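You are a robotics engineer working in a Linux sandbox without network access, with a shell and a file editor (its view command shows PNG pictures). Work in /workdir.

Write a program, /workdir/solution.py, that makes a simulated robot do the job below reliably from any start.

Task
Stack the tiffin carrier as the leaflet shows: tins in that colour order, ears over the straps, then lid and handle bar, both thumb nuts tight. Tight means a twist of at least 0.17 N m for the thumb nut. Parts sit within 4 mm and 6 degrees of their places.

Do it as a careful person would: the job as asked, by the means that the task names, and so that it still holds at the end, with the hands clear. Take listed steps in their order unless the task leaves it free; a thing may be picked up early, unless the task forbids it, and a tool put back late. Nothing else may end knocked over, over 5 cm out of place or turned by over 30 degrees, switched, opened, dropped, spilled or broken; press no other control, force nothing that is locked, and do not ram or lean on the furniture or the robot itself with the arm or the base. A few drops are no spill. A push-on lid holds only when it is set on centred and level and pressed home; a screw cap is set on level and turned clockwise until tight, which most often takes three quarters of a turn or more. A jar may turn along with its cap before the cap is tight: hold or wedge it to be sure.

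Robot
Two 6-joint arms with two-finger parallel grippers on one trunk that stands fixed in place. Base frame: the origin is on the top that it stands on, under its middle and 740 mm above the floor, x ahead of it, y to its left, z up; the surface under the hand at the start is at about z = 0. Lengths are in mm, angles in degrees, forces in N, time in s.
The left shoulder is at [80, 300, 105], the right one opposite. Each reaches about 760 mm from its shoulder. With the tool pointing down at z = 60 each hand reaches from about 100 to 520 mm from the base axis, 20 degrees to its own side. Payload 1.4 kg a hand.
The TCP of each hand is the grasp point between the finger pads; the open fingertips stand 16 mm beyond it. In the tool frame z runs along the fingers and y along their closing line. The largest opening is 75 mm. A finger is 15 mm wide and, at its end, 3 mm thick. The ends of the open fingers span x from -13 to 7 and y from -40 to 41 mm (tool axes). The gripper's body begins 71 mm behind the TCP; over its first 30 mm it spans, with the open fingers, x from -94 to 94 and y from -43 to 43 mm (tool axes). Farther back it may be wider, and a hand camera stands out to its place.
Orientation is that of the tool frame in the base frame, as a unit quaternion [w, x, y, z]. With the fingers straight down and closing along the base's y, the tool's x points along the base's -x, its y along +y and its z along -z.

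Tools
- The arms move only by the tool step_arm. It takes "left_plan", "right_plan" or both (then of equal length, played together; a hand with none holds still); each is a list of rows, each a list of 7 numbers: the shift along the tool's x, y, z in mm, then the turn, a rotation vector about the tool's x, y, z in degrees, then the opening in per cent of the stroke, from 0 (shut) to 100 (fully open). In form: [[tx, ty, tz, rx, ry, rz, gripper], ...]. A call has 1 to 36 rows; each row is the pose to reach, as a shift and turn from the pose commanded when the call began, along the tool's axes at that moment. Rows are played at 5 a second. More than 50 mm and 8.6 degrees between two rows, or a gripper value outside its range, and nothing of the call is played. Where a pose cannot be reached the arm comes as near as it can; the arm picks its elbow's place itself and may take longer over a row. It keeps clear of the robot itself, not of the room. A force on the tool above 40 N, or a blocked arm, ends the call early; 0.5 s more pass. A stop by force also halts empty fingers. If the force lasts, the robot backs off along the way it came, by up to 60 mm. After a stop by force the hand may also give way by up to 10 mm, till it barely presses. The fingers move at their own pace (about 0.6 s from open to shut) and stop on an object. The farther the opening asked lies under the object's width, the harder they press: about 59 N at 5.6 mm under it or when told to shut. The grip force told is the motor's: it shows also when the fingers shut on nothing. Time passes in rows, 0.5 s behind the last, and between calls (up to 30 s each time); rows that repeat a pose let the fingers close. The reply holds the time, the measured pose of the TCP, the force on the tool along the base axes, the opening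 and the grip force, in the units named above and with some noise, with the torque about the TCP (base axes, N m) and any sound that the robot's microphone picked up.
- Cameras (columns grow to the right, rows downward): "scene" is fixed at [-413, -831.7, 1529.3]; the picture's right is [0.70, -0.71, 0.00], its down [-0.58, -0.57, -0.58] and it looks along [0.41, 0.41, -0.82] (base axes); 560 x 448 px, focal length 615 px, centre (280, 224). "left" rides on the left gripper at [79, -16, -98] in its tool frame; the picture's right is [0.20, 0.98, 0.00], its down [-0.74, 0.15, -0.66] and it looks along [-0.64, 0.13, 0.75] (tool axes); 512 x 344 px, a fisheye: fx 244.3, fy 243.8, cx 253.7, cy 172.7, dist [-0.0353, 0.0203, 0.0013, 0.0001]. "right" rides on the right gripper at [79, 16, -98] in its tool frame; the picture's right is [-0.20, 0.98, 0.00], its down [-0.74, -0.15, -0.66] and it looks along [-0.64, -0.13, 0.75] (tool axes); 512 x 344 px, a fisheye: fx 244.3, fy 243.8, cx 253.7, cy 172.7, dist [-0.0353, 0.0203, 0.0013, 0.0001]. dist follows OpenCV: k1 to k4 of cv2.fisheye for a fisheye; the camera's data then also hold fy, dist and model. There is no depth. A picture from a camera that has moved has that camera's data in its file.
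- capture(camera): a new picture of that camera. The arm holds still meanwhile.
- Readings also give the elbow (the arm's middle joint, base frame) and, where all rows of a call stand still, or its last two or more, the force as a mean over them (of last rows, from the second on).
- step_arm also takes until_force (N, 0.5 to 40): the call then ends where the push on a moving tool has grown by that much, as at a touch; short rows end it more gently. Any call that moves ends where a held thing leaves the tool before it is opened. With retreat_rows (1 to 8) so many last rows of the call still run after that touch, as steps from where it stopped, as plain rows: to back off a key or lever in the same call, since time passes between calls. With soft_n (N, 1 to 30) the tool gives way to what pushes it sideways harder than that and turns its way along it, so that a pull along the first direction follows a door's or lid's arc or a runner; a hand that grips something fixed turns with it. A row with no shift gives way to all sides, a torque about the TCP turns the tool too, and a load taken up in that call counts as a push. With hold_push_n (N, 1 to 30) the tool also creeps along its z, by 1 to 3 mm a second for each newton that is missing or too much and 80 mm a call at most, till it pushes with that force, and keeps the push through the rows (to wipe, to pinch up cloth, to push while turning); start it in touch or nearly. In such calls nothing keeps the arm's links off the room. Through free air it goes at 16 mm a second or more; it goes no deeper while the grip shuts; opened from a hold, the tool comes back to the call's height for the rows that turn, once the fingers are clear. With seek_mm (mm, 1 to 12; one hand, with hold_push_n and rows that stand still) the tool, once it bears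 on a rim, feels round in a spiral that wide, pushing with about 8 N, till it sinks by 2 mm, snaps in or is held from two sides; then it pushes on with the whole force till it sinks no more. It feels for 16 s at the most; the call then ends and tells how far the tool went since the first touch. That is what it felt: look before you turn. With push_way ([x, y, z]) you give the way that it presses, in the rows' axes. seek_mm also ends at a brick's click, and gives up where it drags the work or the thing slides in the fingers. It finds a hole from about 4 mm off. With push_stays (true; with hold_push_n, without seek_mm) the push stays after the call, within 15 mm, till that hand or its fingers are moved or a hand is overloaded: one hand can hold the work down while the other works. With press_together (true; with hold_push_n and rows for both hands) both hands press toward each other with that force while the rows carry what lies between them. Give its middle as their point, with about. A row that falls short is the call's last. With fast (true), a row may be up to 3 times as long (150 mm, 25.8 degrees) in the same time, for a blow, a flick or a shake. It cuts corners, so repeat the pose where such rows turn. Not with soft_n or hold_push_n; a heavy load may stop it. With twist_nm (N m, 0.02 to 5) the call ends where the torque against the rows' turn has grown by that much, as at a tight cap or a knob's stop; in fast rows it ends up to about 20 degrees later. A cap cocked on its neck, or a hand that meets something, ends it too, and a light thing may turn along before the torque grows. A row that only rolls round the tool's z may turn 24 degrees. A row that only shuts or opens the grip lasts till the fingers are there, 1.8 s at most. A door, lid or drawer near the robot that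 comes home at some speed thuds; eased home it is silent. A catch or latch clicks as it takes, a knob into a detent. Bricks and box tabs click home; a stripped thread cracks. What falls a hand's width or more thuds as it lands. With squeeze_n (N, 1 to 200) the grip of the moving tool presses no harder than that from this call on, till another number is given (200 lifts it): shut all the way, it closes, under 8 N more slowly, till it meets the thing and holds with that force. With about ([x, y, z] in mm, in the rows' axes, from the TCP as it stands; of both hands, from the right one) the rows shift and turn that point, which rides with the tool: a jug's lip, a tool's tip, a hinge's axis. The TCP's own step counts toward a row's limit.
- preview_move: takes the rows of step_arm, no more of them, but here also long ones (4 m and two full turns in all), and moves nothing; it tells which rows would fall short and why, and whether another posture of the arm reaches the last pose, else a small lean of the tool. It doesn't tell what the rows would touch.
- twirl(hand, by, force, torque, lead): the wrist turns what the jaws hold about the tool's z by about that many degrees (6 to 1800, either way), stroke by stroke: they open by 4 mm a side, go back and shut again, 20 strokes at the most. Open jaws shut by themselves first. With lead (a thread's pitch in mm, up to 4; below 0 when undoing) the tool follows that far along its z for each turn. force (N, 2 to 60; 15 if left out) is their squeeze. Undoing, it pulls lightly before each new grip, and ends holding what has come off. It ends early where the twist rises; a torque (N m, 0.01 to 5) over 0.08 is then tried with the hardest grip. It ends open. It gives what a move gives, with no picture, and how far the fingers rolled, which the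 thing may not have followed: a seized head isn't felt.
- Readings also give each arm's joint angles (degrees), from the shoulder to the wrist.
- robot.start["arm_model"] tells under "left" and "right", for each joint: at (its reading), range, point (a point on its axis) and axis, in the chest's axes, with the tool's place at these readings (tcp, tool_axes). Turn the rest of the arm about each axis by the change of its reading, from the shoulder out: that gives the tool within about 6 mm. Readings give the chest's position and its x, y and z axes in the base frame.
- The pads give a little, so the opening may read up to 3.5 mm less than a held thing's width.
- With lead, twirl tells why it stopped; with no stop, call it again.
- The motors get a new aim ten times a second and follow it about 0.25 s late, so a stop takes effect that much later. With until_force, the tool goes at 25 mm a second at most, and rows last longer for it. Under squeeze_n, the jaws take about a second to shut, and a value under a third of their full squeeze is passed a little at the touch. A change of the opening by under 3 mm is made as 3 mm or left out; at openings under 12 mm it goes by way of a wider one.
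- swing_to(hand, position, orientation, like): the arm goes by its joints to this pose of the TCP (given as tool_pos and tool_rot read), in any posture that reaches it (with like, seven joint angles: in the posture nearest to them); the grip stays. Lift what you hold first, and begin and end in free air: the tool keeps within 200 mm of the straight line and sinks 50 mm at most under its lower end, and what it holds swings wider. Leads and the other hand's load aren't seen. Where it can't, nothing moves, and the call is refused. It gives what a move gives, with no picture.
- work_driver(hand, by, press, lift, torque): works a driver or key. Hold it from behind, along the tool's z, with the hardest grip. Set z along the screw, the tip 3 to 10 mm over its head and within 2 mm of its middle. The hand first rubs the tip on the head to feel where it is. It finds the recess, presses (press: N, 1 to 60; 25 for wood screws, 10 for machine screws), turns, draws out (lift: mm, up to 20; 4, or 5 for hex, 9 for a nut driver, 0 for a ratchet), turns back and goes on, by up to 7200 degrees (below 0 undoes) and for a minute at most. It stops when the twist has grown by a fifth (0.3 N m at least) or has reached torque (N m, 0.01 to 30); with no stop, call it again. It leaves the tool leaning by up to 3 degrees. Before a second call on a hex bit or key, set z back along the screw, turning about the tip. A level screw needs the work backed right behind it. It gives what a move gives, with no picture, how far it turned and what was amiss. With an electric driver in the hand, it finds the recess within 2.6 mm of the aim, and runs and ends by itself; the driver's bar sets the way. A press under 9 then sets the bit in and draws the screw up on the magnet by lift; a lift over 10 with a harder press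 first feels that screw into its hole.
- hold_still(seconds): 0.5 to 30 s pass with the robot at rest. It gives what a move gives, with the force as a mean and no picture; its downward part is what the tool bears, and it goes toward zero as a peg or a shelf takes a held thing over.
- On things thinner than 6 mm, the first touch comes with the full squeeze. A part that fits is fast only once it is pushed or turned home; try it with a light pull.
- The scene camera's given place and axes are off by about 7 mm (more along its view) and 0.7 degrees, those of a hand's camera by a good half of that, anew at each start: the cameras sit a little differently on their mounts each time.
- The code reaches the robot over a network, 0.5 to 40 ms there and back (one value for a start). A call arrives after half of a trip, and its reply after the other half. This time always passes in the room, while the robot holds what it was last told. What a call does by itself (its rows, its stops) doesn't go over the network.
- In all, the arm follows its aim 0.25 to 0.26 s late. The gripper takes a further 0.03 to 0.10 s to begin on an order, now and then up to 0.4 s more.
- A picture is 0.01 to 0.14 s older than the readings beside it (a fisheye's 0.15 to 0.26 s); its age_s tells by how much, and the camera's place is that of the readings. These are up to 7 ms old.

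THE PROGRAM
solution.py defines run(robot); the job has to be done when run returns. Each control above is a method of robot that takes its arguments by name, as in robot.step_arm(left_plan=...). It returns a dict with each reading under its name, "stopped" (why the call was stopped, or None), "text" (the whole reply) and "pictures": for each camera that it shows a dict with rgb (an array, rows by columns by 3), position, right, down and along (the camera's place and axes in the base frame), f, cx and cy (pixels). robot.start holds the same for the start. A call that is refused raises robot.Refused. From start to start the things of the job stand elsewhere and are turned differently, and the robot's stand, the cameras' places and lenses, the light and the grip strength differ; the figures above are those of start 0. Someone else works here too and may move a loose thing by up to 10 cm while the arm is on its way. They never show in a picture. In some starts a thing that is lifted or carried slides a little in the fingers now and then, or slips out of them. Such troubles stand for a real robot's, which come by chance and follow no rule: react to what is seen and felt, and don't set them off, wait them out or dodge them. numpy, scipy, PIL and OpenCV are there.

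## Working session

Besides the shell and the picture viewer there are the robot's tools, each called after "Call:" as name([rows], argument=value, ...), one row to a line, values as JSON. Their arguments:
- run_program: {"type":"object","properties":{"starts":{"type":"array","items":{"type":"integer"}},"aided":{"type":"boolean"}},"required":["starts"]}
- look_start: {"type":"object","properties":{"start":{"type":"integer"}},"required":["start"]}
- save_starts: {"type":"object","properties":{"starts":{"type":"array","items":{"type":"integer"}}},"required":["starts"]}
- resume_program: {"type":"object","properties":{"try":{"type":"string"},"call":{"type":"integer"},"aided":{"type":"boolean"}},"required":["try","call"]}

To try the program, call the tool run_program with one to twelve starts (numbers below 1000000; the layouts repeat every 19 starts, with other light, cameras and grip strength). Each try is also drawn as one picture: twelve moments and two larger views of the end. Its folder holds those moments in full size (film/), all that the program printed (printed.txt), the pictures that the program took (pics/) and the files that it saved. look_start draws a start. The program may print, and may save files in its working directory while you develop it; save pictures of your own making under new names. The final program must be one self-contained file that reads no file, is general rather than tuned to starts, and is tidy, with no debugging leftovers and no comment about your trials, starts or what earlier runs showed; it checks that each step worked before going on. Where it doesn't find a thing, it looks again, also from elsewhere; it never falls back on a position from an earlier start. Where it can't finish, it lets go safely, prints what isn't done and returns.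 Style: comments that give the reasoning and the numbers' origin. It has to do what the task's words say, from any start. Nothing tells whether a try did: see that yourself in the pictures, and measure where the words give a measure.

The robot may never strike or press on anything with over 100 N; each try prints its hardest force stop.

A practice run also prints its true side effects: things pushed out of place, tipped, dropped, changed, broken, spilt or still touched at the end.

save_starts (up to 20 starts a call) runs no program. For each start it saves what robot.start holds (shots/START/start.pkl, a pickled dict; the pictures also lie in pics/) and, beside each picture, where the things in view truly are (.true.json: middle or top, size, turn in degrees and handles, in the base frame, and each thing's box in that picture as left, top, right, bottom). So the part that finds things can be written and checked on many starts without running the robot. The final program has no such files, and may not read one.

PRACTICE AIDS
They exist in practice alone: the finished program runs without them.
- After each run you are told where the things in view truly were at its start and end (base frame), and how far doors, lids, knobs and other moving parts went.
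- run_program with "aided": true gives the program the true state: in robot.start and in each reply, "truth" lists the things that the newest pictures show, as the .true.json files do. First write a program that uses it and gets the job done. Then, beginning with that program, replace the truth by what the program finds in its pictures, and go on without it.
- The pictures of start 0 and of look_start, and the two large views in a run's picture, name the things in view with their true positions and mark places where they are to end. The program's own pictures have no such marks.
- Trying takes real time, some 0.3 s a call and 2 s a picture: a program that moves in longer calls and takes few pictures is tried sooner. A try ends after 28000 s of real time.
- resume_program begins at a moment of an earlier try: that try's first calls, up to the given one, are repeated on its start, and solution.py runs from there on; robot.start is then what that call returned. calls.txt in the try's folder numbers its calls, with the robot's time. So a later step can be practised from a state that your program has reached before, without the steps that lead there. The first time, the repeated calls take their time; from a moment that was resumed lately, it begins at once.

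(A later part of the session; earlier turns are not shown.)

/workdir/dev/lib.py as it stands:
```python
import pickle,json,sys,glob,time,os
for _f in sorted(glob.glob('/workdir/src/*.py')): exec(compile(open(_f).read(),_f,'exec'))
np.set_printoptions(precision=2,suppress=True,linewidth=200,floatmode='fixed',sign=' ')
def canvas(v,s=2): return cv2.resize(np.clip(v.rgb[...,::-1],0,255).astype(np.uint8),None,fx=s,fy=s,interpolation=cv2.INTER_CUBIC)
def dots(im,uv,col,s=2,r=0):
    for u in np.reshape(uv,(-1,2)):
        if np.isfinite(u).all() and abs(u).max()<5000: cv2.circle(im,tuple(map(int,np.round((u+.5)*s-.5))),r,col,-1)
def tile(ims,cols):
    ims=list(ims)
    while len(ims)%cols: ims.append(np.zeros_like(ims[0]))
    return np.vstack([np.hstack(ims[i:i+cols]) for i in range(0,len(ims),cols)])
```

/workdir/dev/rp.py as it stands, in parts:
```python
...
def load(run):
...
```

```bash
cd /workdir && cat src/f_world.py src/g_plan.py
```

```text
# ---------------------------------------------------------------- what is where

class Part(Body):
    """A part of the job. It lies on the table, is held (parent: an arm) or is stacked (parent: the frame)."""

    def __init__(self, name, shape):
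        super().__init__(None, None)
        self.name, self.shape = name, shape
        self.tints = {}  # colours seen so far, by swatch
        self.credit = 0  # rises with each sighting and falls with each miss; below zero its place is forgotten

    def hue(self, swatch=0):
        """Its colour's direction away from grey, which paper and enamel share under any light."""
        colour = np.median(self.tints[swatch], axis=0)
        return unit(colour - colour.mean())


class World:
    """One Kalman filter over the poses of all parts and the errors of both arms and cameras.

    The readings are degrees off, but the same parts seen from several postures show by how much.
    """

    def __init__(self, robot):
        self.arms = [Arm(robot, "right"), Arm(robot, "left")]
        self.frame, self.lid, self.bar = Part("frame", FRAME), Part("lid", LID), Part("handle bar", BAR)
        self.tins = [Part("tin", TIN) for _ in range(3)]
        self.nuts = [Part("thumb nut", NUT) for _ in range(2)]
        self.leaflet = Part("leaflet", LEAFLET)
        self.parts = [*self.tins, self.lid, self.frame, self.leaflet, self.bar, *self.nuts]
        self.settling, self.view = True, None
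        self.failed = []  # dev
        doubts = {part: np.zeros(6) for part in self.parts}
        for arm in self.arms:
            doubts[arm.parent] = [6, 6, 6, 1, 1, 0.5]
            doubts[arm] = np.r_[Arm.OFFSET, 0.7 * Arm.BEND, Arm.PLAY]
            doubts[arm.camera] = [2.5, 2.5, 6, 0.3, 0.3, 0.3]
        self.bodies, first = list(doubts), 0
        for body, doubt in doubts.items():
            body.at, first = slice(first, first + len(doubt)), first + len(doubt)
        self.spread = np.diag(np.concatenate(list(doubts.values())) ** 2)

    def known(self):
        return [part for part in self.parts if part.T is not None]

    def solids(self, without=()):
        return [solid.moved(part.place()) for part in self.known() if part not in without for solid in part.shape.solids]

    # ---- the filter

    def forget(self, part):
        part.parent = part.T = None
        self.spread[part.at], self.spread[:, part.at] = 0, 0

    def assume(self, part, T, spread):
        """Start anew on a part: it lies on the table, about at T."""
        self.forget(part)
        part.T, part.credit = T, 0
        self.loosen(part, spread)

    def hand_over(self, part, parent, spread):
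        """From now on the part moves with this parent; spread is how far the change of hold may shift it."""
        change = np.eye(len(self.spread))
        change[part.at] = self.relation(parent, part)
        self.spread = change @ self.spread @ change.T
        part.parent, part.T = parent, part.place() if parent is None else inv(parent.place()) @ part.place()
        self.loosen(part, spread)
        for arm in self.arms:
            arm.held = next((part for part in self.parts if part.parent is arm), None)

    def loosen(self, part, spread):
        self.spread[part.at, part.at] += spread

    def shake(self, arm):
        """The joints' play is new after a move: the base joint's after half a degree, the others' later."""
        kept = np.exp(-arm.travelled / [0.5, 10, 10, 10, 3, 3] - 0.1)
        at = np.arange(arm.at.stop - 6, arm.at.stop)
        self.spread[at] *= kept[:, None]
        self.spread[:, at] *= kept
        self.spread[at, at] += (1 - kept ** 2) * Arm.PLAY ** 2
        arm.play, arm.travelled = arm.play * kept, np.zeros(6)

    def relation(self, body, part):
        """How each unknown nudges the part as seen from the body."""
        slopes = np.zeros((6, len(self.spread)))
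        for link, sign in ((part, 1), (body, -1)):
            while link is not None:
                slopes[:, link.at] += sign * link.twists()
                link = link.parent
        return carry(inv(part.place())) @ slopes

    def doubt(self, body, part):
        slopes = self.relation(body, part)
        return slopes @ self.spread @ slopes.T

    def fuse(self, arm, view, part, sighting):
        """Take a sighting into account. False, and nothing changes, if it is too far from what was expected."""
        seen = inv(view.T) @ sighting.T
        # Blur and shading shift neighbouring samples alike, so an outline is worth about 15 independent ones.
        weight = sighting.weight * min(1, 15 / sighting.found.sum())
        total, doubt = np.zeros(len(self.spread)), self.doubt(arm.camera, part)
        # A big correction is only as good as its straight-line estimate: to about a twentieth.
        floor = spread_of(0.08, 0.08, 0.05, 0.05) + 0.002 * doubt
        for turn in range(3):
            slopes = self.relation(arm.camera, part)
            miss = gap(part.place(), arm.camera.place() @ seen) + sighting.pull + slopes @ total
            trust = np.linalg.solve(np.eye(6) + weight @ (slopes @ self.spread @ slopes.T + floor), weight)
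            # Chance passes 35 with six unknowns about once in 200000 times.
            if turn == 0: sighting.surprise = miss @ trust @ miss  # dev
            if turn == 0 and miss @ trust @ miss > 35:
                return False
            gain = self.spread @ slopes.T @ trust
            step, total = gain @ miss - total, gain @ miss
            for body in self.bodies:
                if step[body.at].any():
                    body.correct(step[body.at])
        self.spread -= gain @ slopes @ self.spread
        self.spread = (self.spread + self.spread.T) / 2
        view.T = arm.camera.place()
        return True

    # ---- looking

    def rough(self, arm):
        """Whether a joint's offset is still unknown to a degree or more."""
        return self.spread[arm.at, arm.at].diagonal().max() > 1

    def look(self, arm):
        """Take a picture and bring everything in it up to date. Returns the sightings by part."""
        view, seen, missed = arm.picture(), {}, []
        self.shake(arm)
        view.T = arm.camera.place()
        # The dark rims and the green lid are found from far off their expected place, and so help with the rest.
        for part in sorted(self.known(), key=lambda p: (not p.shape.bold, np.linalg.norm(p.middle() - view.T[:3, 3]))):
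            if np.linalg.norm(part.middle() - view.T[:3, 3]) > part.shape.sight or (self.rough(arm) and not part.shape.bold):
                continue
            sighting = fit_near(view, part.shape, part.place(), self.doubt(arm.camera, part), self.solids([part]))
            if sighting and not (sighting.share > part.shape.enough and self.accept(arm, view, part, sighting, seen)):
                if part.parent is None and sighting.count >= part.shape.plenty:
                    missed.append(part)
                self.failed.append((part, sighting))  # dev
        for shape in (TIN, LID, FRAME, LEAFLET, BAR, NUT):
            wanted = [part for part in self.parts if part.shape is shape and (part.T is None or part in missed)]
            if wanted and (shape.bold or not self.rough(arm)):
                self.search(arm, view, wanted, seen)
        for part in set(missed) - set(seen):
            part.credit -= 1
            if part.credit < 0 and not any(other.parent is part for other in self.parts):
                self.forget(part)
        self.view = view
        return seen

    def accept(self, arm, view, part, sighting, seen):
        """Fuse a sighting; where it doesn't suit the part's last place, the part has moved or slid."""
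        way, before = np.linalg.norm(gap(part.place(), sighting.T)[:3]), self.spread.copy()
        if part is arm.held or part.shape is NUT:
            moved = spread_of(2 + way, 2 + way, 5 + way, 3)
        else:
            moved = spread_of(2 + way, *((0, 0) if part.shape.grounded else (way / 5, way / 10)), 2 + way)
        for spread in (0, moved):
            self.loosen(part, spread)
            if self.fuse(arm, view, part, sighting):
                seen[part] = sighting
                sighting.moved = np.any(spread)  # dev
                part.credit = min(part.credit + 1, 3)
                self.sample_colours(view, part)
                return True
        self.spread = before
        return False

    def sample_colours(self, view, part):
        T, eye = part.place(), view.T[:3, 3]
        for index, points in enumerate(part.shape.swatches(apply(inv(T), eye))):
            for solid in self.solids([part]):
                points = points[~solid.hides(eye, apply(T, points), 3)]
            for colour in view.patch(T, points):
                part.tints.setdefault(index, []).append(colour)

    def search(self, arm, view, wanted, seen):
        """Search the whole picture for parts of one shape that are unknown or not where they were."""
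        shape, eye = wanted[0].shape, view.T[:3, 3]
        middle = eye + 170 * unit(view.T[:3, 2] * [1, 1, 0])
        if shape is LEAFLET:
            peaks = leaflet_peaks(view)
        elif shape is NUT:
            peaks = brass_peaks(view)
        else:
            # Until the arm's errors are known, the table may seem to lie 25 mm higher or lower.
            levels = (-20, 5, 30) if self.rough(arm) else (0,) if shape.grounded else (BOARD,)
            peaks = distinct([peak for level in levels for peak in outline_peaks(view, shape, level, middle, 260, 8)], 8)
        for score, T in peaks:
            others = [part for part in self.known() if part not in wanted]
            blockers = self.solids(wanted)
            if score < 0.25 or np.linalg.norm(T[:3, 3] - eye) > shape.sight:
                continue
            if any(part.shape is shape and apart(part.middle(), T[:3, 3]) < shape.room for part in others):
                continue
            sighting = work_out(view, shape, T, blockers)
            if sighting.count < shape.plenty or sighting.share < shape.enough + 0.1 or not shape.likely(view, sighting):
                continue
            part = min(wanted, key=lambda p: 130 if p.T is None else apart(p.middle(), sighting.T[:3, 3]))
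            if part.T is not None and apart(part.middle(), sighting.T[:3, 3]) > 130:
                continue
            self.adopt(arm, view, part, sighting, seen)
            wanted = [other for other in wanted if other is not part]
            if not wanted:
                return

    def adopt(self, arm, view, part, sighting, seen):
        """Take a sighting from a search as this part."""
        if part.T is not None and part.shape is not NUT:
            # It may be where it was, and the camera elsewhere than thought. Of its like turns, take the nearest.
            turn = heading((inv(sighting.T) @ part.place())[:3, 0])
            sighting.turn(turn if part.shape.round else 180.0 * round(turn / 180))
            if self.accept(arm, view, part, sighting, seen):
                return
        (x, y, _), yaw = sighting.T[:3, 3], heading(sighting.T[:3, 0])
        if part.shape.grounded:
            self.assume(part, upright([x, y, 0], yaw), spread_of(60, 0.5, 0.1, 20))
        elif self.settling and part.shape.bold:
            # That the first parts seen stand level on their boards is what tells which way is up.
            self.assume(part, upright([x, y, BOARD], yaw), spread_of(60, 3, 0.1, 20))
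        else:
            self.assume(part, sighting.T, spread_of(8, 8, 20, 0.1 if part.shape.round else 20))
        part.tints = {}
        self.accept(arm, view, part, sighting, seen)


# ---------------------------------------------------------------- planning

# The camera mast between the arms, which leans back, and the corner that the table stands in: its walls are
# half a metre or more to the left, and right behind the leaflet's stand.
FIXTURES = [drum(55, 0, 200), drum(70, 200, 600, -70), Solid([0, 1490, 0], [1000] * 3), Solid([1670, 0, 0], [1000] * 3)]
# All that the two tall things may take up, as long as they haven't been seen.
UNSEEN = {"frame": block(130, 900, 900, 0, 180),
          "leaflet": block(0, LEAFLET.HIGH, 900, -100, 0).moved(upright([465, 0, 0]) @ LEAFLET.SHEET)}


class Planner:
    """Finds postures and ways for the arms that keep clear of everything known."""

    def __init__(self, world):
        self.world = world

    def other(self, arm):
        return next(other for other in self.world.arms if other is not arm)

    def room(self, arm, q, opening=None, without=(), floor=BOARD):
        """The least distance (mm) from the arm and what it holds to anything else, for each of the postures q."""
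        centres, radii = arm.balls(q, arm.width if opening is None else opening)
        hand, links = slice(None, -Arm.LINK_BALLS), slice(-6, None)
        own = np.linalg.norm(centres[:, hand, None] - centres[:, None, links], axis=-1)
        least = (own - radii[hand, None] - radii[links]).min((1, 2)) + 10
        centres, radii = centres[:, :-3], radii[:-3]
        if arm.held and arm.held not in without:
            load = arm.held.shape.balls
            centres = np.concatenate([centres, apply(arm.place(q) @ arm.held.T, load[:, :3])], 1)
            radii = np.r_[radii, load[:, 3]]
        # The fingertips have to come nearer to the table than anything else.
        free = centres[..., 2] - floor + 12 * (radii < 3)
        unseen = [UNSEEN[part.name] for part in self.world.parts if part.T is None and part.name in UNSEEN]
        for solid in self.world.solids([arm.held, *without]) + FIXTURES + unseen:
            free = np.minimum(free, solid.distance(centres))
        other = self.other(arm)
        for centre, radius in zip(*other.balls(other.q, other.width)):
            if radius > 10 or radius < 1.5:
                free = np.minimum(free, np.linalg.norm(centres - centre, axis=-1) - radius - 15)
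        return np.minimum(least, (free - radii).min(1))

    def route(self, arm, goal, opening):
        """Postures, one a row, of a curve to the goal that rises as far as it has to."""
        ends = np.array([arm.q, goal])
        rises = [np.linalg.pinv(arm.chain.jacobian(q)[:3]) @ UP for q in ends]
        s = np.linspace(0, 1, 41)[:, None]
        # Cloth and other things that aren't part of the job lie up to 60 mm high.
        at_ends = self.room(arm, ends, opening, floor=55)
        for attempt, height in enumerate([0, 40, 90, 160, 250, 350] + list(CHANCE.uniform(30, 400, 60))):
            pulls = ends + height * np.array(rises) * (CHANCE.uniform(0.2, 1.2, (2, 1)) if attempt > 5 else 1)
            via = pulls.mean(0) + (CHANCE.normal(0, 30, 6) if attempt > 5 else 0)
            corners = (ends[0], pulls[0], via, pulls[1], ends[1])
            path = sum(k * s ** i * (1 - s) ** (4 - i) * q for i, (k, q) in enumerate(zip((1, 4, 6, 4, 1), corners)))
            if arm.chain.margin(path).min() < min(2, arm.chain.margin(ends).min() - 0.01):
                continue
            poses = arm.chain.forward(path)
            steps = gap(poses[:-1], poses[1:])
            shift, turn = np.linalg.norm(steps[:, :3], axis=1), np.linalg.norm(steps[:, 3:], axis=1)
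            gone = np.r_[0, np.cumsum(shift)]
            needed = np.minimum(np.minimum(at_ends[0] + 0.15 * gone, at_ends[1] + 0.15 * (gone[-1] - gone)), 22) - 2
            if (self.room(arm, path, opening, floor=55) >= needed).all():
                # Rows of 40 mm or 7.5 degrees, shorter at both ends so that nothing is jerked.
                effort = np.r_[0, np.cumsum(np.maximum(shift / 40, turn / 7.5))]
                rows = np.arange(int(effort[-1]) + 3)
                pace = np.cumsum(np.minimum(0.35 + 0.4 * np.minimum(rows, rows[::-1]), 1))
                return np.array([np.interp(pace / pace[-1] * effort[-1], effort, joint) for joint in path.T]).T
        return None

    def travel(self, arm, goal, opening=None):
        """Move through free air to a posture."""
        path = self.route(arm, goal, max(arm.width, opening or 0))
        if path is None:
            raise Setback("there is no clear way for the %s arm" % arm.hand)
        if not arm.follow(path, opening=opening):
            raise Setback("the %s arm stopped on its way (%s)" % (arm.hand, arm.reply["stopped"] or "out of reach"))

    def park(self, arm):
        """High up and turned outward, where the other arm has the table to itself."""
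        outward = 15 if arm.hand == "left" else -40
        goal = arm.posture(pose(tool_axes(outward, 45), arm.chain.base + 270 * flat(outward) + 300 * UP))
        if np.abs(goal - arm.q).max() > 10:
            self.travel(arm, goal)

    def vantages(self, arm, points, near, far, steepness=35.0, without=()):
        """Postures, with open fingers, from which the camera sees all these points; the nearest ones first."""
        count, points = 12000, np.atleast_2d(points)
        axes = tool_axes(*CHANCE.uniform([-180, -35, -35], [180, 60, 35], (count, 3)).T)
        # The line of sight in the camera's frame: within 25 degrees of the middle, on the side away from the hand.
        rays = unit(np.c_[CHANCE.uniform([-0.45, -0.45], [0.45, 0.1], (count, 2)), np.ones(count)])
        ahead = apply(arm.camera.T, rays * CHANCE.uniform(near, far, (count, 1)))
        tools = pose(axes, points.mean(0) - (axes @ ahead[..., None])[..., 0])
        q, cameras = arm.posture(tools), tools @ arm.camera.T
        good = (arm.chain.margin(q) > 4) & (np.abs(q[:, 4]) < 60) & (np.abs(q[:, 0]) < 100)
        good &= unit(cameras[:, :3, 3] - points.mean(0))[:, 2] > np.sin(np.radians(steepness))
        good &= arm.lens.shows(arm.lens.pixels(apply(inv(cameras), points))).all(1)
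        good[np.flatnonzero(good)[500:]] = False
        good[good] = self.room(arm, q[good], OPEN, floor=40) > 22
        solids = self.world.solids(without)
        for i in sorted(np.flatnonzero(good), key=lambda i: np.abs(q[i] - arm.q).max()):
            eye = cameras[i, :3, 3]
            if not any(solid.hides(eye, points, 0).any() for solid in solids):
                yield q[i], eye

    def view(self, arm, points, near, far, earlier=(), **options):
        """Go to where the camera sees these points, well apart from the earlier viewpoints, and look."""
        middle = np.atleast_2d(points).mean(0)
        for least in (40, 20, 0):
            for q, eye in self.vantages(arm, points, near, far, **options):
                fresh = all(unit(eye - middle) @ unit(old - middle) < np.cos(np.radians(least)) for old in earlier)
                if fresh and self.route(arm, q, OPEN) is not None:
                    self.travel(arm, q, OPEN)
                    return self.world.look(arm)
        return {}

    def best(self, arm, stations, cost, opening, without):
        """The index of the best of many plans, or None. Each station holds one tool pose for each plan."""
        q = arm.posture(np.array(stations))
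        margin = arm.chain.margin(q).min(0)
        # Near a joint's limit nothing is left to correct with, and with the wrist far over the joints line up.
        merit = np.minimum(margin, 12) - cost - np.nan_to_num(np.abs(q[..., 4]).max(0) / 25) ** 2
        able = np.flatnonzero(margin > 4)
        able = able[np.argsort(-merit[able])]
        for batch in np.array_split(able, 1 + len(able) // 250) if len(able) else ():
            room = np.min([self.room(arm, station[batch], opening, without) for station in q], axis=0)
            if room.max() > 3:
                chosen = np.argmax(np.where(room > 3, merit[batch] + 1.5 * np.minimum(room, 12), -np.inf))
                say("best", arm.hand[0], len(able), "room %.1f margin %.1f cost %.1f" % (room[chosen], margin[batch[chosen]], cost[batch[chosen]]), q[-1, batch[chosen]].round())  # dev
                return batch[chosen]
        return None
```

```bash
cd /workdir && cat src/h_hand.py src/i_job.py; cat dev/harness.py dev/y2.py dev/build.sh
```

```text
# ---------------------------------------------------------------- taking and setting down

LIFT = 45.0  # a part is approached from, and lifted to, this height above its place
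WIDTHS = {TIN: 2 * TIN.WIRE, LID: 2 * LID.KNOB, BAR: 2 * BAR.GRIP, NUT: 2 * NUT.RIM}


def holds(shape, count, any_lean=False):
    """Random ways to hold a part, as tool poses in its frame, and how awkward each is.

    The fingers close level, and may lean about their closing line. At 22 degrees their tapered ends point straight
    down; beyond -25 the gripper and beyond 45 the camera comes down to the table.
    """
    yaw, side = CHANCE.uniform(-180, 180, count), np.zeros(count)
    lean = CHANCE.uniform(*((-60, 80) if any_lean else (-20, 45)), count)
    half_turn = CHANCE.choice([0, 180], count)
    if shape is TIN:
        # By its wall, 40 degrees or more from the ears: it is wider than the hand opens.
        around = CHANCE.uniform(40, 140, count) * CHANCE.choice(BOTH, count)
        yaw, on_pad, on_part = around + 90 + half_turn, [-2, 0, -1], spin(2, around) @ [TIN.RIM, 0, TIN.RIM_Z]
    elif shape is BAR:
        yaw, side, on_pad, on_part = half_turn, CHANCE.uniform(-30, 30, count), [0, 0, 5], BAR.GRIP_Z * UP
    else:
        on_pad, on_part = [1, 0, 12], NUT.MIDDLE if shape is NUT else (LID.KNOB_TOP - 4.5) * UP
    axes = tool_axes(yaw, lean, side)
    return pose(axes, on_part - axes @ on_pad), ((lean - 22) / 12) ** 2 + (side / 10) ** 2


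class Handling(Planner):
    """Finding, taking and setting down loose parts."""

    def __init__(self, world):
        super().__init__(world)
        self.level_spots = []

    def alone(self, arm):
        self.park(self.other(arm))
        return arm

    def nearer(self, point):
        return min(self.world.arms, key=lambda arm: apart(arm.chain.base, point))

    def find(self, part, near):
        """Look over the table, from near a point outward, until the part is known."""
        spots = np.mgrid[140:560:40, -520:460:40, 10:11].reshape(3, -1).T.astype(float)
        worth, eyes = np.exp(-apart(spots, near) / 150), []
        for _ in range(16):
            if part.T is not None:
                return
            middle = spots[np.argmax((apart(spots[:, None], spots) < 90) @ worth)]
            self.view(self.alone(self.nearer(middle)), middle, 240, 340, eyes[-2:], steepness=45)
            view = self.world.view
            eyes.append(view.T[:3, 3])
            shown = view.shows(view.project(spots)) & (np.linalg.norm(spots - eyes[-1], axis=1) < 0.9 * part.shape.sight)
            for solid in self.world.solids():
                shown &= ~solid.hides(eyes[-1], spots, 0)
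            worth *= np.where(shown, 0.3, 1) * np.where(apart(spots, middle) < 90, 0.6, 1)
        if part.T is None:
            raise Setback("the %s is nowhere to be seen" % part.name)

    def examine(self, part, near):
        """Look at a loose part from close by until two looks from different sides agree on how it lies."""
        eyes, agreed = [], 0
        for _ in range(8):
            self.find(part, near)
            near, before = part.middle(), part.place()
            arm = self.alone(self.nearer(near))
            reach = (130, 190) if part.shape is NUT else (200, 280)
            seen = self.view(arm, apply(before, part.shape.balls[:, :3] * [2 if part.shape is NUT else 0.7] * 1), *reach,
                             eyes[-2:], without=[part])
            eyes.append(arm.camera.middle())
            same = part in seen and tilt(inv(before) @ part.place()) < 8 and apart(part.middle(), near) < 4
            agreed = agreed + 1 if same else int(part in seen)
            if agreed >= 2:
                return
        raise Setback("it isn't clear how the %s lies" % part.name)

    def plan_hold(self, arm, part, uses=()):
        """A hold by which this arm can take the part and bring it to each of `uses`, and the turn to give it there."""
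        count = 6000
        tools, cost = holds(part.shape, count, any_lean=part.shape is NUT and not uses)
        turns = upright(0 * UP, CHANCE.uniform(0, 360, count) if part.shape.round else CHANCE.choice([0, 180], count))
        taken = part.place() @ tools
        if part.shape is NUT:
            # Both fingers have to come equally near to the table, however it lies.
            cost = cost + (taken[:, 2, 1] / 0.04) ** 2
        stations = [taken, raised(taken, LIFT)] + [use @ turns @ tools for use in uses]
        index = self.best(arm, stations, cost, WIDTHS[part.shape] + 20, [part])
        return None if index is None else (tools[index], turns[index])

    def take(self, arm, part, uses=()):
        """Pick up a part. Returns the turn about its axis with which it can be brought to `uses`."""
        world, width = self.world, WIDTHS[part.shape]
        for _ in range(4):
            plan, before = self.plan_hold(arm, part, uses), part.place()
            if plan is None:
                raise Setback("the %s hand can't take the %s where it lies" % (arm.hand, part.name))
            hold, turn = plan
            self.travel(arm, arm.posture(raised(before @ hold, LIFT)), width + 20)
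            # Someone may have moved it while the arm was on its way.
            if part not in world.look(arm):
                raise Setback("the %s isn't where it was" % part.name)
            moved = gap(before, part.place())
            if np.linalg.norm(moved[:3]) < 6 and np.linalg.norm(moved[3:]) < 8:
                break
        else:
            raise Setback("the %s doesn't lie still" % part.name)
        goal = part.place() @ hold
        arm.glide(raised(goal, 3))
        arm.settle(goal, 1.2 if part.shape.round else 2.0)
        arm.grip(0, squeeze_n=200)
        say("closed", part.name, arm.width, arm.reply[arm.hand + "_finger_force"], gap(goal, arm.place()))  # dev
        # The pads give by up to 3.5 mm.
        if width - 4.5 < arm.width < width + 4:
            world.hand_over(part, arm, spread_of(1.5, 1, 2, 0 if part.shape.round else 3))
            was = part.T  # dev
            arm.glide(raised(goal, LIFT))
            if self.sees_load(arm):
                say("in hand", gap(was, part.T), np.sqrt(world.doubt(arm, part).diagonal()), "sag", arm.sag)  # dev
                return turn
            arm.glide(raised(goal, 1))
        self.let_go(arm, None, width)
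        raise Setback("the %s didn't come along" % part.name)

    def sees_load(self, arm):
        """Look at the held part, which may have slid in the fingers."""
        for spread in (spread_of(0.2, 0.2, 0.2, 0.1), spread_of(3, 3, 6, 3)):
            self.world.loosen(arm.held, spread)
            if arm.held in self.world.look(arm):
                return True
        return False

    def let_go(self, arm, parent, width):
        """Open just enough, and rise clear."""
        arm.grip(width + 14)
        if arm.held:
            self.world.hand_over(arm.held, parent, spread_of(1.5, 1.5, 2, 1))
        arm.sag = np.zeros(6)
        arm.glide(raised(arm.place(), 35), free=False)

    def set_down(self, arm, spots):
        """Stand the held part on the first of these spots that will do."""
        part, count = arm.held, 1500
        # A nut that was taken lying on its rim can't be brought quite upright; from under 30 degrees it falls on its hub.
        tip = CHANCE.uniform(-28, 28, count) * (part.shape is NUT)
        closing = unit(part.T[1, :3] * [1, 1, 0])
        turned = pose(spin(2, CHANCE.uniform(0, 360, count)) @ rot(np.outer(tip, closing)),
                      np.outer(NUT.HUB * np.abs(np.sin(np.radians(tip))), UP))
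        for spot in spots:
            places = upright(spot) @ turned
            if min(solid.distance(spot + 12 * UP) for solid in self.world.solids([part])) < 30:
                continue
            tools = places @ inv(part.T)
            index = self.best(arm, [raised(tools, 10), raised(tools, LIFT)], np.abs(tip), arm.width + 14, ())
            if index is not None:
                break
        else:
            raise Setback("there is no place to set the %s down" % part.name)
        self.travel(arm, arm.posture(raised(tools[index], LIFT)))
        self.sees_load(arm)
        goal = places[index] @ inv(part.T)
        arm.glide(raised(goal, 6))
        arm.glide(raised(goal, -1.5), 3, free=False)
        self.let_go(arm, None, WIDTHS[part.shape])
        say("set down", spot, tip[index])  # dev
        self.world.assume(part, upright(spot, heading(places[index][:3, 0])), spread_of(3, 1, 1, 3))
        self.world.look(arm)


# ---------------------------------------------------------------- the job

# Heights of the parts' undersides in the finished carrier. Each tin's foot sinks 3 mm into the rim below it.
TIN_SEATS = [7.0, 49.0, 91.0]
LID_SEAT, BAR_SEAT = 130.0, FRAME.STRAP_TOP
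NUT_SEAT = BAR_SEAT + BAR.TOP
HOVER = 5.0
NUDGED = spread_of(0.7, 0.05, 0.05, 0.5)  # how far a touch may shift the frame, which stands loose


class Job(Handling):
    """The steps of the leaflet. The right arm assembles; the left one brings what lies too far away."""

    def __init__(self, robot):
        super().__init__(World(robot))
        self.right, self.left = self.world.arms
        self.order = None

    def survey(self):
        """Look over the table with both hands' cameras, which also tells how far off the arms' readings are."""
        world = self.world
        for arm in world.arms:
            arm.glide(pose(tool_axes(0, 40), arm.middle() + [-20, 0, 150]), 30)
        for arm, spots in ((self.right, [(340, -150), (330, -330), (230, -330), (330, 20), (340, -150)]),
                           (self.left, [(330, 100), (380, 230), (280, 60)])):
            eyes = []
            for spot in spots:
                self.view(self.alone(arm), [*spot, 20], 280, 380, eyes[-1:], steepness=45)
                eyes.append(arm.camera.middle())
        for part in world.parts:
            self.find(part, [350, 200 if part.shape in (BAR, NUT) else -150, 0])
        world.settling = False
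        self.level_spots = [part.middle() for part in world.tins]

    def read_leaflet(self):
        """Put the tins in the order of the coloured bands in the drawing of the finished carrier."""
        leaflet, eyes = self.world.leaflet, []
        for _ in range(4):
            leaflet.tints = {}
            bands = apply(leaflet.place(), np.vstack(LEAFLET.swatches(None)))
            self.view(self.alone(self.right), bands, 200, 340, eyes, steepness=20, without=[leaflet])
            eyes.append(self.right.camera.middle())
            if len(leaflet.tints) == 3 and all(tin.tints for tin in self.world.tins):
                orders = list(permutations(self.world.tins))
                fits = np.array([[tin.hue() @ leaflet.hue(i) for i, tin in enumerate(order)] for order in orders])
                say("order", fits.min(1))  # dev
                if fits.min(1).max() > 0.8:
                    self.order = orders[np.argmax(fits.min(1))]
                    return
        raise Setback("the leaflet's colours can't be matched to the tins")

    def bring(self, part, seat, heights):
        """Get the part into the right hand and above the frame. Returns its seat, turned as the hold needs it."""
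        frame = self.world.frame
        for _ in range(4):
            uses = [frame.place() @ raised(seat, height) for height in heights]
            if tilt(part.place()) < 10 and self.plan_hold(self.alone(self.right), part, uses):
                break
            # Where a tin stood, the board is level and known in height; take the spot that both arms reach best.
            arm = self.alone(self.nearer(part.middle()))
            self.take(arm, part)
            self.set_down(arm, sorted(self.level_spots, key=lambda spot: apart(spot, self.other(self.nearer(spot)).chain.base)))
        seat = seat @ self.take(self.alone(self.right), part, uses)
        self.travel(self.right, self.right.posture(self.tool_at(raised(seat, heights[-1]))))
        return seat

    def tool_at(self, place):
        """The tool's pose that has the held part at this place on the frame."""
        return self.world.frame.place() @ place @ inv(self.right.held.T)

    def on_frame(self, part):
        return inv(self.world.frame.place()) @ part.place()

    def watch(self):
        if not self.sees_load(self.right):
            raise Setback("the %s is no longer in the hand" % self.right.held.name)

    def mate(self, meeting, points, slack, depth=4.5):
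        """Start the held part onto the frame. At `meeting` these points of it just reach what they go over.

        The arm gives by about 1 mm for each newton, so a miss presses with a few newtons only.
        """
        arm, frame, points = self.right, self.world.frame, np.array(points, float)
        for attempt in range(8):
            # After a miss the aim wanders outward on a spiral, in case the pictures mislead.
            aimed = upright(0.4 * np.sqrt(max(attempt - 1, 0)) * flat(137.5 * attempt)) @ meeting
            if attempt == 0:
                self.watch()
                arm.glide(arm.above(self.tool_at(aimed), HOVER + 1), 4)
            for _ in range(5):
                self.watch()
                if arm.aim(frame.place() @ aimed, points, slack, HOVER) < 1.5:
                    break
            arm.dip(arm.landing(frame.place() @ aimed, points)[0] * arm.per_degree() + depth)
            say("dipped", (apply(inv(meeting) @ self.on_frame(arm.held), points) - points).ravel(), arm.reply["right_contact_force"])  # dev
            self.world.loosen(frame, NUDGED)
            self.watch()
            off = apply(inv(meeting) @ self.on_frame(arm.held), points) - points
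            say("  seen", off.ravel())  # dev
            if off[:, 2].max() < -2:
                return
            arm.dip(off[:, 2].min() - HOVER)
            self.world.loosen(frame, NUDGED)
        raise Setback("the %s doesn't go on" % arm.held.name)

    def lower(self, seat):
        """Slide the held part down onto its seat, press it home lightly, let go and see that it sits."""
        arm, part, frame = self.right, self.right.held, self.world.frame
        top = arm.place()
        if self.on_frame(part)[2, 3] > seat[2, 3] + 15:
            arm.glide(self.tool_at(raised(seat, 8)), free=False)
            self.world.loosen(frame, 4 * NUDGED)
            self.watch()
            say("  near", gap(seat, self.on_frame(part)), arm.reply["right_contact_force"])  # dev
            arm.settle(self.tool_at(raised(seat, 8)), 1.2)
        arm.glide(self.tool_at(raised(seat, -4)), 3, free=False)
        self.world.loosen(frame, NUDGED)
        self.watch()
        say("  down", gap(seat, self.on_frame(part)), arm.reply["right_contact_force"])  # dev
        self.let_go(arm, frame, WIDTHS[part.shape])
        self.world.loosen(frame, NUDGED)
        self.world.look(arm)
        say("  sits", gap(seat, self.on_frame(part)))  # dev
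        if top[2, 3] > arm.middle()[2]:
            arm.glide(top, 25)

    def stack_tin(self, level):
        tin, z = self.order[level], TIN_SEATS[level]
        studs, straps = (top - TIN.EAR_FOOT - z for top in (FRAME.STUD_TOP, FRAME.STRAP_TOP))
        seat = self.bring(tin, upright(z * UP), [0, studs / 3, 2 * studs / 3, studs + 18])
        ears = [[s * SPAN, 0, TIN.EAR_FOOT] for s in BOTH]
        # An ear has 1 mm to spare on each side of a strap; along its slot, the stud leaves it 5 mm.
        self.mate(raised(seat, studs), ears, (0.45, 1.5))
        self.mate(raised(seat, straps), ears, (1.5, 0.45))
        self.lower(seat)

    def put_lid(self):
        seat = self.bring(self.world.lid, upright(LID_SEAT * UP), [0, 55])
        self.watch()
        self.lower(seat)

    def put_bar(self):
        studs = FRAME.STUD_TOP - BAR_SEAT
        seat = self.bring(self.world.bar, upright(BAR_SEAT * UP), [0, studs + 18])
        self.mate(raised(seat, studs), [[s * SPAN, 0, 0] for s in BOTH], (0.35, 0.35))
        self.lower(seat)


# ================================================================ development harness (not in the final program)
import pickle, time, os, io, sys, traceback

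SHAPES = dict(FRAME=FRAME, TIN=TIN, LID=LID, BAR=BAR, NUT=NUT, LEAFLET=LEAFLET)
TRUE_NAMES = {TIN: 'tiffin tin', FRAME: 'tiffin carrier frame', LID: 'tiffin lid', BAR: 'handle bar', NUT: 'thumb nut', LEAFLET: 'tiffin carrier leaflet'}
np.set_printoptions(precision=2, suppress=True, linewidth=200, floatmode='fixed')
DEV = dict(n=0, clock=0.0, out='.', log=None, truth={}, overlay=True)


def say(*a):
    if DEV['log'] is None:
        DEV['log'] = open(DEV['out'] + '/dev.txt', 'w')
    print('%d %.0fs' % (DEV['n'], DEV['clock']), *a, file=DEV['log'], flush=True)


class Recorder:
    def __init__(self, robot):
        self.robot, self.start, self.Refused = robot, robot.start, robot.Refused
        self.file = open('calls.pkl', 'wb')
        self.put('start', {}, robot.start)

    def put(self, name, kw, r):
        r = dict(r)
        r['pictures'] = {k: {**p, 'rgb': cv2.imencode('.png', np.asarray(p['rgb']))[1]} for k, p in r.get('pictures', {}).items()}
        pickle.dump((name, kw, r), self.file); self.file.flush()

    def __getattr__(self, name):
        def call(**kw):
            DEV['n'] += 1
            try:
                r = getattr(self.robot, name)(**kw)
            except self.Refused as e:
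                self.put(name, kw, {'refused': str(e)}); say('REFUSED', name, e)
                raise
            self.put(name, kw, r); noted(name, r)
            return r
        return call


KNOWN_KEYS = ('tool_pos', 'tool_rot', 'contact_force', 'torque', 'gripper_width', 'finger_force', 'joint angles', 'elbow', 'chest', 'clock', 'text', 'pictures', 'truth', 'taken', 'joints allow', 'arm_model', 'mean force')


def noted(name, r):
    DEV['clock'] = r.get('clock', DEV['clock'])
    extra = {k: v for k, v in r.items() if v is not None and not any(w in k for w in KNOWN_KEYS)}
    if extra: say('NOTE', name, extra)
    if name == 'capture': DEV['truth'] = r.get('truth') or []


def overlay(world, view, seen, s=2):
    im = cv2.resize(np.clip(view.rgb[..., ::-1], 0, 255).astype(np.uint8), None, fx=s, fy=s, interpolation=cv2.INTER_CUBIC)
    def put(uv, col):
        for u in np.round((uv + .5) * s - .5).astype(int):
            if 0 <= u[0] < im.shape[1] and 0 <= u[1] < im.shape[0]: cv2.circle(im, tuple(map(int, u)), 1, col, -1)
    for p in world.known():
        if p in seen:
            uv = view.project(apply(p.place(), seen[p].rows[:, :3])); put(uv[seen[p].found], (255, 255, 0)); put(uv[~seen[p].found], (0, 0, 255))
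        else:
            put(in_view(view, p.shape, p.place(), world.solids([p]))[1], (255, 0, 255))
    return im[::-1, ::-1].copy()


_look = World.look


def dev_look(self, arm, *a, **k):
    t = time.process_time()
    seen = _look(self, arm, *a, **k)
    say('look', arm.hand[0], '%.1f' % (time.process_time() - t), ' '.join('%s%d:%.2f/%d/%.0f%s' % (p.name.split()[-1][:3], self.parts.index(p), s.share, s.count, s.surprise, 'M' * int(getattr(s, 'moved', 0))) for p, s in seen.items()), '|', ' '.join('%s%d:%.2f/%d/%.0f' % (p.name.split()[-1][:3], self.parts.index(p), s.share, s.count, getattr(s, 'surprise', -1)) for p, s in self.failed))
    self.failed = []
    if DEV['overlay']:
        os.makedirs(DEV['out'] + '/ov', exist_ok=True)
        cv2.imwrite(DEV['out'] + '/ov/%04d.jpg' % DEV['n'], overlay(self, self.view, seen), [cv2.IMWRITE_JPEG_QUALITY, 88])
    if DEV.get('hook'): DEV['hook'](self, arm, seen)
    return seen


World.look = dev_look


class Saver(pickle.Pickler):
    def persistent_id(self, o):
        if isinstance(o, Shape): return next(k for k, v in SHAPES.items() if v is o)
        if isinstance(o, type) and globals().get(o.__name__) is o and o.__module__ == __name__: return o.__name__
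        if type(o).__name__ in ('Recorder', 'Replayer'): return 'ROBOT'


class Loader(pickle.Unpickler):
    def persistent_load(self, k):
        return DEV['robot'] if k == 'ROBOT' else globals()[k]


def checkpoint(job, label):
    say('CHECKPOINT', label)
    os.makedirs(DEV['out'] + '/ck', exist_ok=True)
    with open(DEV['out'] + '/ck/%d.pkl' % DEV['n'], 'wb') as f: Saver(f).dump((job, CHANCE.bit_generator.state))


def restore(path, robot):
    DEV['robot'] = robot
    job, CHANCE.bit_generator.state = Loader(open(path, 'rb')).load()
    DEV['n'] = int(os.path.basename(path)[:-4])
    return job


def report(world):
    for a in world.arms: say(a.hand, 'stand', gap(pose(None, a.chain.base), a.parent.T), 'off', a.offset, 'bend', a.bend, 'cam', a.camera.T[:3, 3], '+-', np.sqrt(world.spread.diagonal()[a.camera.at][:3]), 'fr', a.friction)
    for p in world.parts:
        say(p.name, None if p.T is None else (p.middle().round(1).tolist(), round(heading(p.place()[:3, 0]), 1), round(float(tilt(p.place())), 1)))

def run(robot):
    robot = Recorder(robot)
    if robot.start['clock'] > 0:
        job = restore(open('/workdir/dev/resume.txt').read().strip(), robot)
    else:
        job = Job(robot); job.done = 0
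    steps = [job.survey, job.read_leaflet, lambda: job.stack_tin(0), lambda: job.stack_tin(1), lambda: job.stack_tin(2), job.put_lid, job.put_bar]
    try:
        while job.done < min(len(steps), 9):
            steps[job.done](); job.done += 1
            checkpoint(job, job.done)
    except Exception:
        say(traceback.format_exc()[-600:])
    report(job.world)
#!/bin/sh
# usage: dev/build.sh [extra dev files]; without arguments builds the final program (lines ending in "# dev" dropped)
cd /workdir
if [ $# -eq 0 ]; then cat src/*.py | grep -v '# dev$' > solution.py; else cat src/*.py dev/harness.py "$@" > solution.py; fi
python3 -m py_compile solution.py && wc -l solution.py
```

```bash
cd /workdir && ls runs/013_start3 runs/013_start3/ck && cat runs/013_start3/printed.txt | head -30; tail -12 runs/013_start3/dev.txt | cut -c1-200; tail -3 runs/013_start3/calls.txt; cat dev/rp.py; ls start0 start0/pics
```

```text
runs/013_start3:
calls.pkl
calls.txt
ck
dev.txt
film
film.png
ov
pics
printed.txt
solution.py

runs/013_start3/ck:
137.pkl
212.pkl
256.pkl
283.pkl
36.pkl
40.pkl
424.pkl
424 408s CHECKPOINT 7
424 408s right stand [ 4.13  1.62  2.11 -0.07 -0.66  0.17] off [ 0.24  0.27 -0.44 -3.98  0.62 -4.94] bend [ 0.00  0.04  0.10 -0.00  0.74  0.49] cam [  83.28   16.58 -106.79] +- [0.67 0.57 0.47] fr [0.
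424 408s left stand [ 8.66  4.97  0.61  0.03 -1.72  0.48] off [ 0.71  0.98 -0.03 -1.62 -1.11 -0.81] bend [0.00 0.04 0.07 0.33 0.58 0.51] cam [  77.89  -12.46 -101.79] +- [1.05 0.97 1.57] fr [0.64 0.89
424 408s tin ([421.0, -123.3, 8.1], -157.3, 0.2)
424 408s tin ([420.6, -123.9, 91.0], 22.8, 0.1)
424 408s tin ([421.5, -124.1, 49.3], -157.9, 0.4)
424 408s lid ([421.6, -122.8, 129.2], 65.6, 0.2)
424 408s frame ([420.4, -123.7, 0.1], 22.6, 0.1)
424 408s leaflet ([546.9, -84.2, 0.4], 0.8, 0.1)
424 408s handle bar ([419.1, -124.6, 159.0], 22.1, 0.6)
424 408s thumb nut ([442.8, 216.8, 7.4], -0.0, 1.0)
424 408s thumb nut ([375.0, 262.7, 5.7], 80.0, 48.6)
422 406.5 s step_arm
423 407.5 s hold_still
424 407.5 s capture
# replay helpers: exec after lib.py
exec(open('/workdir/dev/harness.py').read())
def load(run):
    out=[]
    with open(glob.glob(f'/workdir/runs/{run}/calls.pkl')[0],'rb') as f:
        while True:
            try: n,k,r=pickle.load(f)
            except Exception: break
            for p in r.get('pictures',{}).values(): p['rgb']=cv2.imdecode(p['rgb'],1)
            out.append((n,k,r))
    return out
class Replayer:
    class Refused(Exception): pass
    def __init__(s,calls): s.calls,s.start,s.i=calls,calls[0][2],0
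    def hold_still(s,**k): return s.calls[s.i-1][2]
    def capture(s,**k): return s.calls[s.i][2]
def truth_of(r,shape):
    out=[]
    for t in r.get('truth') or []:
        if t['name']==TRUE_NAMES[shape]: out.append((upright([*t['centre'][:2],t['foot_top_z'][0]],t['yaw']),t))
    return out
def relook(run,upto=10**9,out=None,overlay=False,each=None):
    calls=load(run); rb=Replayer(calls); W=World(rb)
    DEV.update(out=out or f'/tmp/rp/{run}',log=None,overlay=overlay); os.makedirs(DEV['out'],exist_ok=True)
    for i,(n,k,r) in enumerate(calls[:upto+1]):
        rb.i=DEV['n']=i
        if 'left_tool_pos' in r:
            for a in W.arms: a.note(r)
        if n=='capture':
            a=next(a for a in W.arms if a.hand==k['camera']); seen=W.look(a)
            if each: each(W,a,seen,i,r)
    return W,calls
start0:
pics

start0/pics:
000_left.json
000_left.png
000_right.json
000_right.png
000_scene.json
000_scene.png
```

```bash
cd /workdir && python3 - <<'E'
import pickle
f=open('runs/013_start3/calls.pkl','rb')
n,kw,r=pickle.load(f)
for t in r['truth']:
    if 'nut' in str(t) or 'frame' in str(t) or 'bar' in str(t): print(t)
E
```

```text
{'name': 'tiffin carrier frame', 'centre': [404.0, -134.0, 86.0], 'size': [153.0, 126.0, 173.0], 'yaw': -159.0, 'tilt': 0, 'foot_top_z': [0.0, 173.0]}
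{'name': 'handle bar', 'centre': [339.0, 166.0, 30.0], 'size': [160.0, 18.0, 44.0], 'yaw': -1.0, 'tilt': 0, 'foot_top_z': [8.0, 52.0]}
{'name': 'thumb nut', 'centre': [364.0, 258.0, 11.0], 'size': [25.0, 25.0, 14.0], 'yaw': -27.0, 'tilt': 49, 'foot_top_z': [-6.0, 28.0]}
{'name': 'thumb nut', 'centre': [430.0, 207.0, 15.0], 'size': [25.0, 25.0, 14.0], 'yaw': -3.0, 'tilt': 0, 'foot_top_z': [8.0, 22.0]}
```

```bash
cd /workdir && cat dev/ed.py dev/lib.py dev/t6.py dev/fake.py; grep -v " look " runs/013_start3/dev.txt | cut -c1-170 | sed -n '1,200p' | grep -E "aim|dipped|seen" | head -40
```

```text
def sub(f,a,b):
    f='/workdir/'+f; s=open(f).read(); assert s.count(a)==1,(f,s.count(a),a); open(f,'w').write(s.replace(a,b))
def between(f,a,b,new):
    """replace from the start of a up to (not including) b; b=None: to the end"""
    f='/workdir/'+f; s=open(f).read(); assert s.count(a)==1,(f,s.count(a),a); i=s.index(a); j=len(s) if b is None else s.index(b,i+len(a)); open(f,'w').write(s[:i]+new+s[j:])
import pickle,json,sys,glob,time,os
for _f in sorted(glob.glob('/workdir/src/*.py')): exec(compile(open(_f).read(),_f,'exec'))
np.set_printoptions(precision=2,suppress=True,linewidth=200,floatmode='fixed',sign=' ')
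def canvas(v,s=2): return cv2.resize(np.clip(v.rgb[...,::-1],0,255).astype(np.uint8),None,fx=s,fy=s,interpolation=cv2.INTER_CUBIC)
def dots(im,uv,col,s=2,r=0):
    for u in np.reshape(uv,(-1,2)):
        if np.isfinite(u).all() and abs(u).max()<5000: cv2.circle(im,tuple(map(int,np.round((u+.5)*s-.5))),r,col,-1)
def tile(ims,cols):
    ims=list(ims)
    while len(ims)%cols: ims.append(np.zeros_like(ims[0]))
    return np.vstack([np.hstack(ims[i:i+cols]) for i in range(0,len(ims),cols)])
# dry run of planning on the kinematic fake with a perfect look
exec(open('/workdir/dev/lib.py').read()); exec(open('/workdir/dev/rp.py').read()); exec(open('/workdir/dev/fake.py').read())
def fake_job(n):
    rb=Fake(n); job=Job(rb); W=job.world
    for shape in TRUE_NAMES:
        ts=sorted(truth_of(rb.start,shape),key=lambda x:(x[0][1,3]>-100,x[0][0,3]))
        for p,(T,t) in zip([p for p in W.parts if p.shape is shape],ts):
            if shape is LEAFLET: T=upright([*t['centre'][:2],0],t['yaw']+90)@upright([-95,0,0])
            if shape is NUT and t['tilt']>5: R=spin(0,-t['tilt']); T=pose(R,np.array(t['centre'])-R@[0,0,7])
            W.assume(p,T,spread_of(1,1,1,1))
    job.order=W.tins; job.level_spots=[p.middle() for p in W.tins]
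    for a in W.arms: a.glide(pose(tool_axes(0,40),a.middle()+[-20,0,150]),30); a.friction*=1e-3
    return job
World.look=lambda s,a,*x,**k:{p:1 for p in s.known()}
_t=Handling.take
def take(s,arm,part,*a,**k): DEV['w']=WIDTHS[part.shape]; return _t(s,arm,part,*a,**k)
Handling.take=take
_r=Fake.r
def r(s):
    for h in s.w: s.w[h]=max(s.w[h],DEV.get('w',0))
    return _r(s)
Fake.r=r
DEV['out']='/tmp'
if __name__=='__main__':
  for n in map(int,sys.argv[1:]):
    job=fake_job(n); out=[]; say('=====',n)
    for name,step in (('t0',lambda: job.stack_tin(0)),('t1',lambda: job.stack_tin(1)),('t2',lambda: job.stack_tin(2)),('lid',job.put_lid),('bar',job.put_bar)):
        t=time.process_time(); c=job.right.robot.t
        try: step(); out.append('%s %.0f/%.0fs'%(name,time.process_time()-t,job.right.robot.t-c))
        except Setback as e: out.append(name+' FAIL '+str(e)+' '+str([f.name for f in traceback.extract_tb(e.__traceback__)][2:])); break
    print(n,*out)
# a kinematic stand-in for the robot, to catch crashes before a real try
class Fake:
    class Refused(Exception): pass
    def __init__(s,n):
        s.start=pickle.load(open(f'/workdir/shots/{n}/start.pkl','rb')); s.T={h:read_pose(s.start,h) for h in('left','right')}; s.w={h:75 for h in s.T}; s.t=0
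        T={}
        for f in glob.glob(f'/workdir/shots/{n}/pics/*.true.json'):
            for t in json.load(open(f))['things']: T[(t['name'],*t['centre'])]=t
        s.start['truth']=list(T.values())
    def r(s):
        r=dict(s.start,stopped=None,clock=s.t,pictures={})
        for h,T in s.T.items():
            x,y,z,w=Rotation.from_matrix(T[:3,:3]).as_quat(); r[h+'_tool_pos']=T[:3,3].tolist(); r[h+'_tool_rot']=[w,x,y,z]; r[h+'_gripper_width']=s.w[h]
        return r
    def hold_still(s,seconds): s.t+=seconds; return s.r()
    def capture(s,camera): return dict(pictures={camera:dict(s.start['pictures'][camera],rgb=np.zeros((344,512,3),np.uint8))})
    def swing_to(s,hand,position,orientation,like=None):
        s.T[hand]=read_pose({hand+'_tool_pos':position,hand+'_tool_rot':orientation},hand); return s.r()
    def step_arm(s,**k):
        for h in s.T:
            if h+'_plan' in k:
                p=np.array(k[h+'_plan']); assert len(p)<=36 and np.isfinite(p).all()
                N=nudge(np.vstack([np.zeros(6),p[:,:6]])); g=gap(N[:-1],N[1:]); m=3 if k.get('fast') else 1
                assert np.linalg.norm(g[:,:3],axis=1).max()<=50*m and np.linalg.norm(g[:,3:],axis=1).max()<=8.6*m
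                s.T[h]=s.T[h]@N[-1]; s.w[h]=p[-1,6]*.75; s.t+=len(p)*.2+.5
        return s.r()
62 102s aim [7.8, 4.3, 2.5, 2.2, 2.3, 2.1, 3.8, 0.8] h 5.1
68 106s aim [1.0, 1.2, 1.7, 1.3, 0.5] h 4.3
69 107s dipped [ 0.10 -0.94 -7.43  0.08 -0.67 -4.83] [-1.1, 0.7, -0.2]
71 108s   seen [ 0.29 -2.05 -6.83  0.27 -1.72 -4.43]
101 130s aim [3.6, 4.9, 2.7, 2.8, 3.5, 2.4, 3.5, 2.6, 3.1, 3.2, 2.5, 2.3, 2.2, 2.2, 2.2, 2.1, 1.8, 1.7, 3.8, 3.8, 2.4, 1.4, 2.4, 2.4, 1.6] h 4.7
111 137s aim [1.7, 3.7, 4.9, 3.6, 2.1, 1.1, 2.3, 2.0, 0.9] h 4.0
115 139s aim [3.3, 3.5, 0.3] h 4.1
117 140s aim [0.3] h 4.1
118 142s dipped [ 0.78 -0.61 -8.86  0.75 -0.70 -5.77] [-1.5, -0.8, -2.0]
120 143s   seen [ 1.13 -0.33 -8.79  1.09 -0.46 -5.70]
168 190s aim [5.1, 2.8, 2.5, 2.4, 2.3, 2.9, 2.0, 2.0, 2.0, 2.5, 1.5, 1.7, 1.5, 1.4, 1.4, 0.9] h 3.3
170 191s aim [0.8] h 3.3
171 192s dipped [ 0.34 -0.80 -8.84  0.30 -0.79 -5.48] [-1.4, 0.0, -0.6]
173 194s   seen [ 0.09 -0.62 -8.41  0.05 -0.16 -4.99]
182 200s aim [2.4, 2.3, 1.1, 3.7, 1.0] h 3.2
197 211s aim [1.1, 1.3, 1.3, 1.3, 2.1, 1.3, 1.1, 1.2, 1.2, 1.7, 4.7, 1.0, 1.1, 1.0] h 3.0
198 212s dipped [ 0.69 -0.28 -9.26  0.62 -0.40 -4.77] [-3.3, -0.4, -3.4]
200 213s   seen [ 0.62 -0.28 -9.16  0.55 -0.49 -4.77]
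227 244s aim [1.5, 0.4] h 2.3
228 245s dipped [-0.08  0.20 -3.68 -0.10  0.08 -6.08] [-1.0, -1.9, -2.1]
230 246s   seen [ 0.12  0.53 -4.58  0.10  0.23 -7.30]
239 253s aim [1.4, 2.2, 2.2, 3.0, 0.8] h 2.9
240 254s dipped [ 0.03 -0.55 -2.53  0.02 -0.66 -3.41] [-1.1, -0.5, -0.7]
242 255s   seen [-0.32  0.34 -2.59 -0.32  0.81 -3.30]
323 334s aim [10.5, 6.0, 6.8, 6.0, 5.8, 3.8, 3.2, 3.8, 3.0, 3.2, 2.9, 3.1, 2.9, 3.0, 3.1, 2.7, 2.7, 2.7, 2.9, 3.0, 2.8, 2.8, 2.9, 2.5, 1.2] h 3.2
333 341s aim [4.2, 5.4, 4.2, 3.9, 2.1, 2.6, 2.7, 3.0, 0.8] h 3.3
360 360s aim [2.2, 3.1, 1.3, 1.7, 2.0, 1.5, 4.0, 1.7, 2.9, 1.7, 3.1, 1.9, 3.3, 3.1, 2.4, 5.3, 4.1, 3.0, 2.8, 2.0, 4.0, 1.7, 4.7, 1.9, 4.5] h 2.8
387 380s aim [7.0, 5.5, 3.6, 3.6, 3.6, 3.6, 2.4, 2.4, 2.4, 2.4, 2.1, 8.9, 2.9, 3.6, 3.5, 2.6, 2.8, 3.3, 2.8, 2.5, 3.5, 3.0, 3.8, 3.8, 3.0] h 3.9
414 399s aim [2.3, 4.7, 2.4, 2.8, 1.7, 2.9, 2.8, 4.8, 5.4, 5.1, 4.5, 3.6, 4.2, 2.7, 3.1, 3.2, 4.8, 2.9, 3.0, 2.0, 4.5, 3.0, 2.6, 3.2, 2.9] h 3.8
415 400s dipped [-0.38 -0.35 -8.27 -0.39 -0.34 -9.36] [-1.2, -0.6, -2.0]
417 401s   seen [-0.46  0.20 -8.38 -0.46  0.59 -8.98]
```

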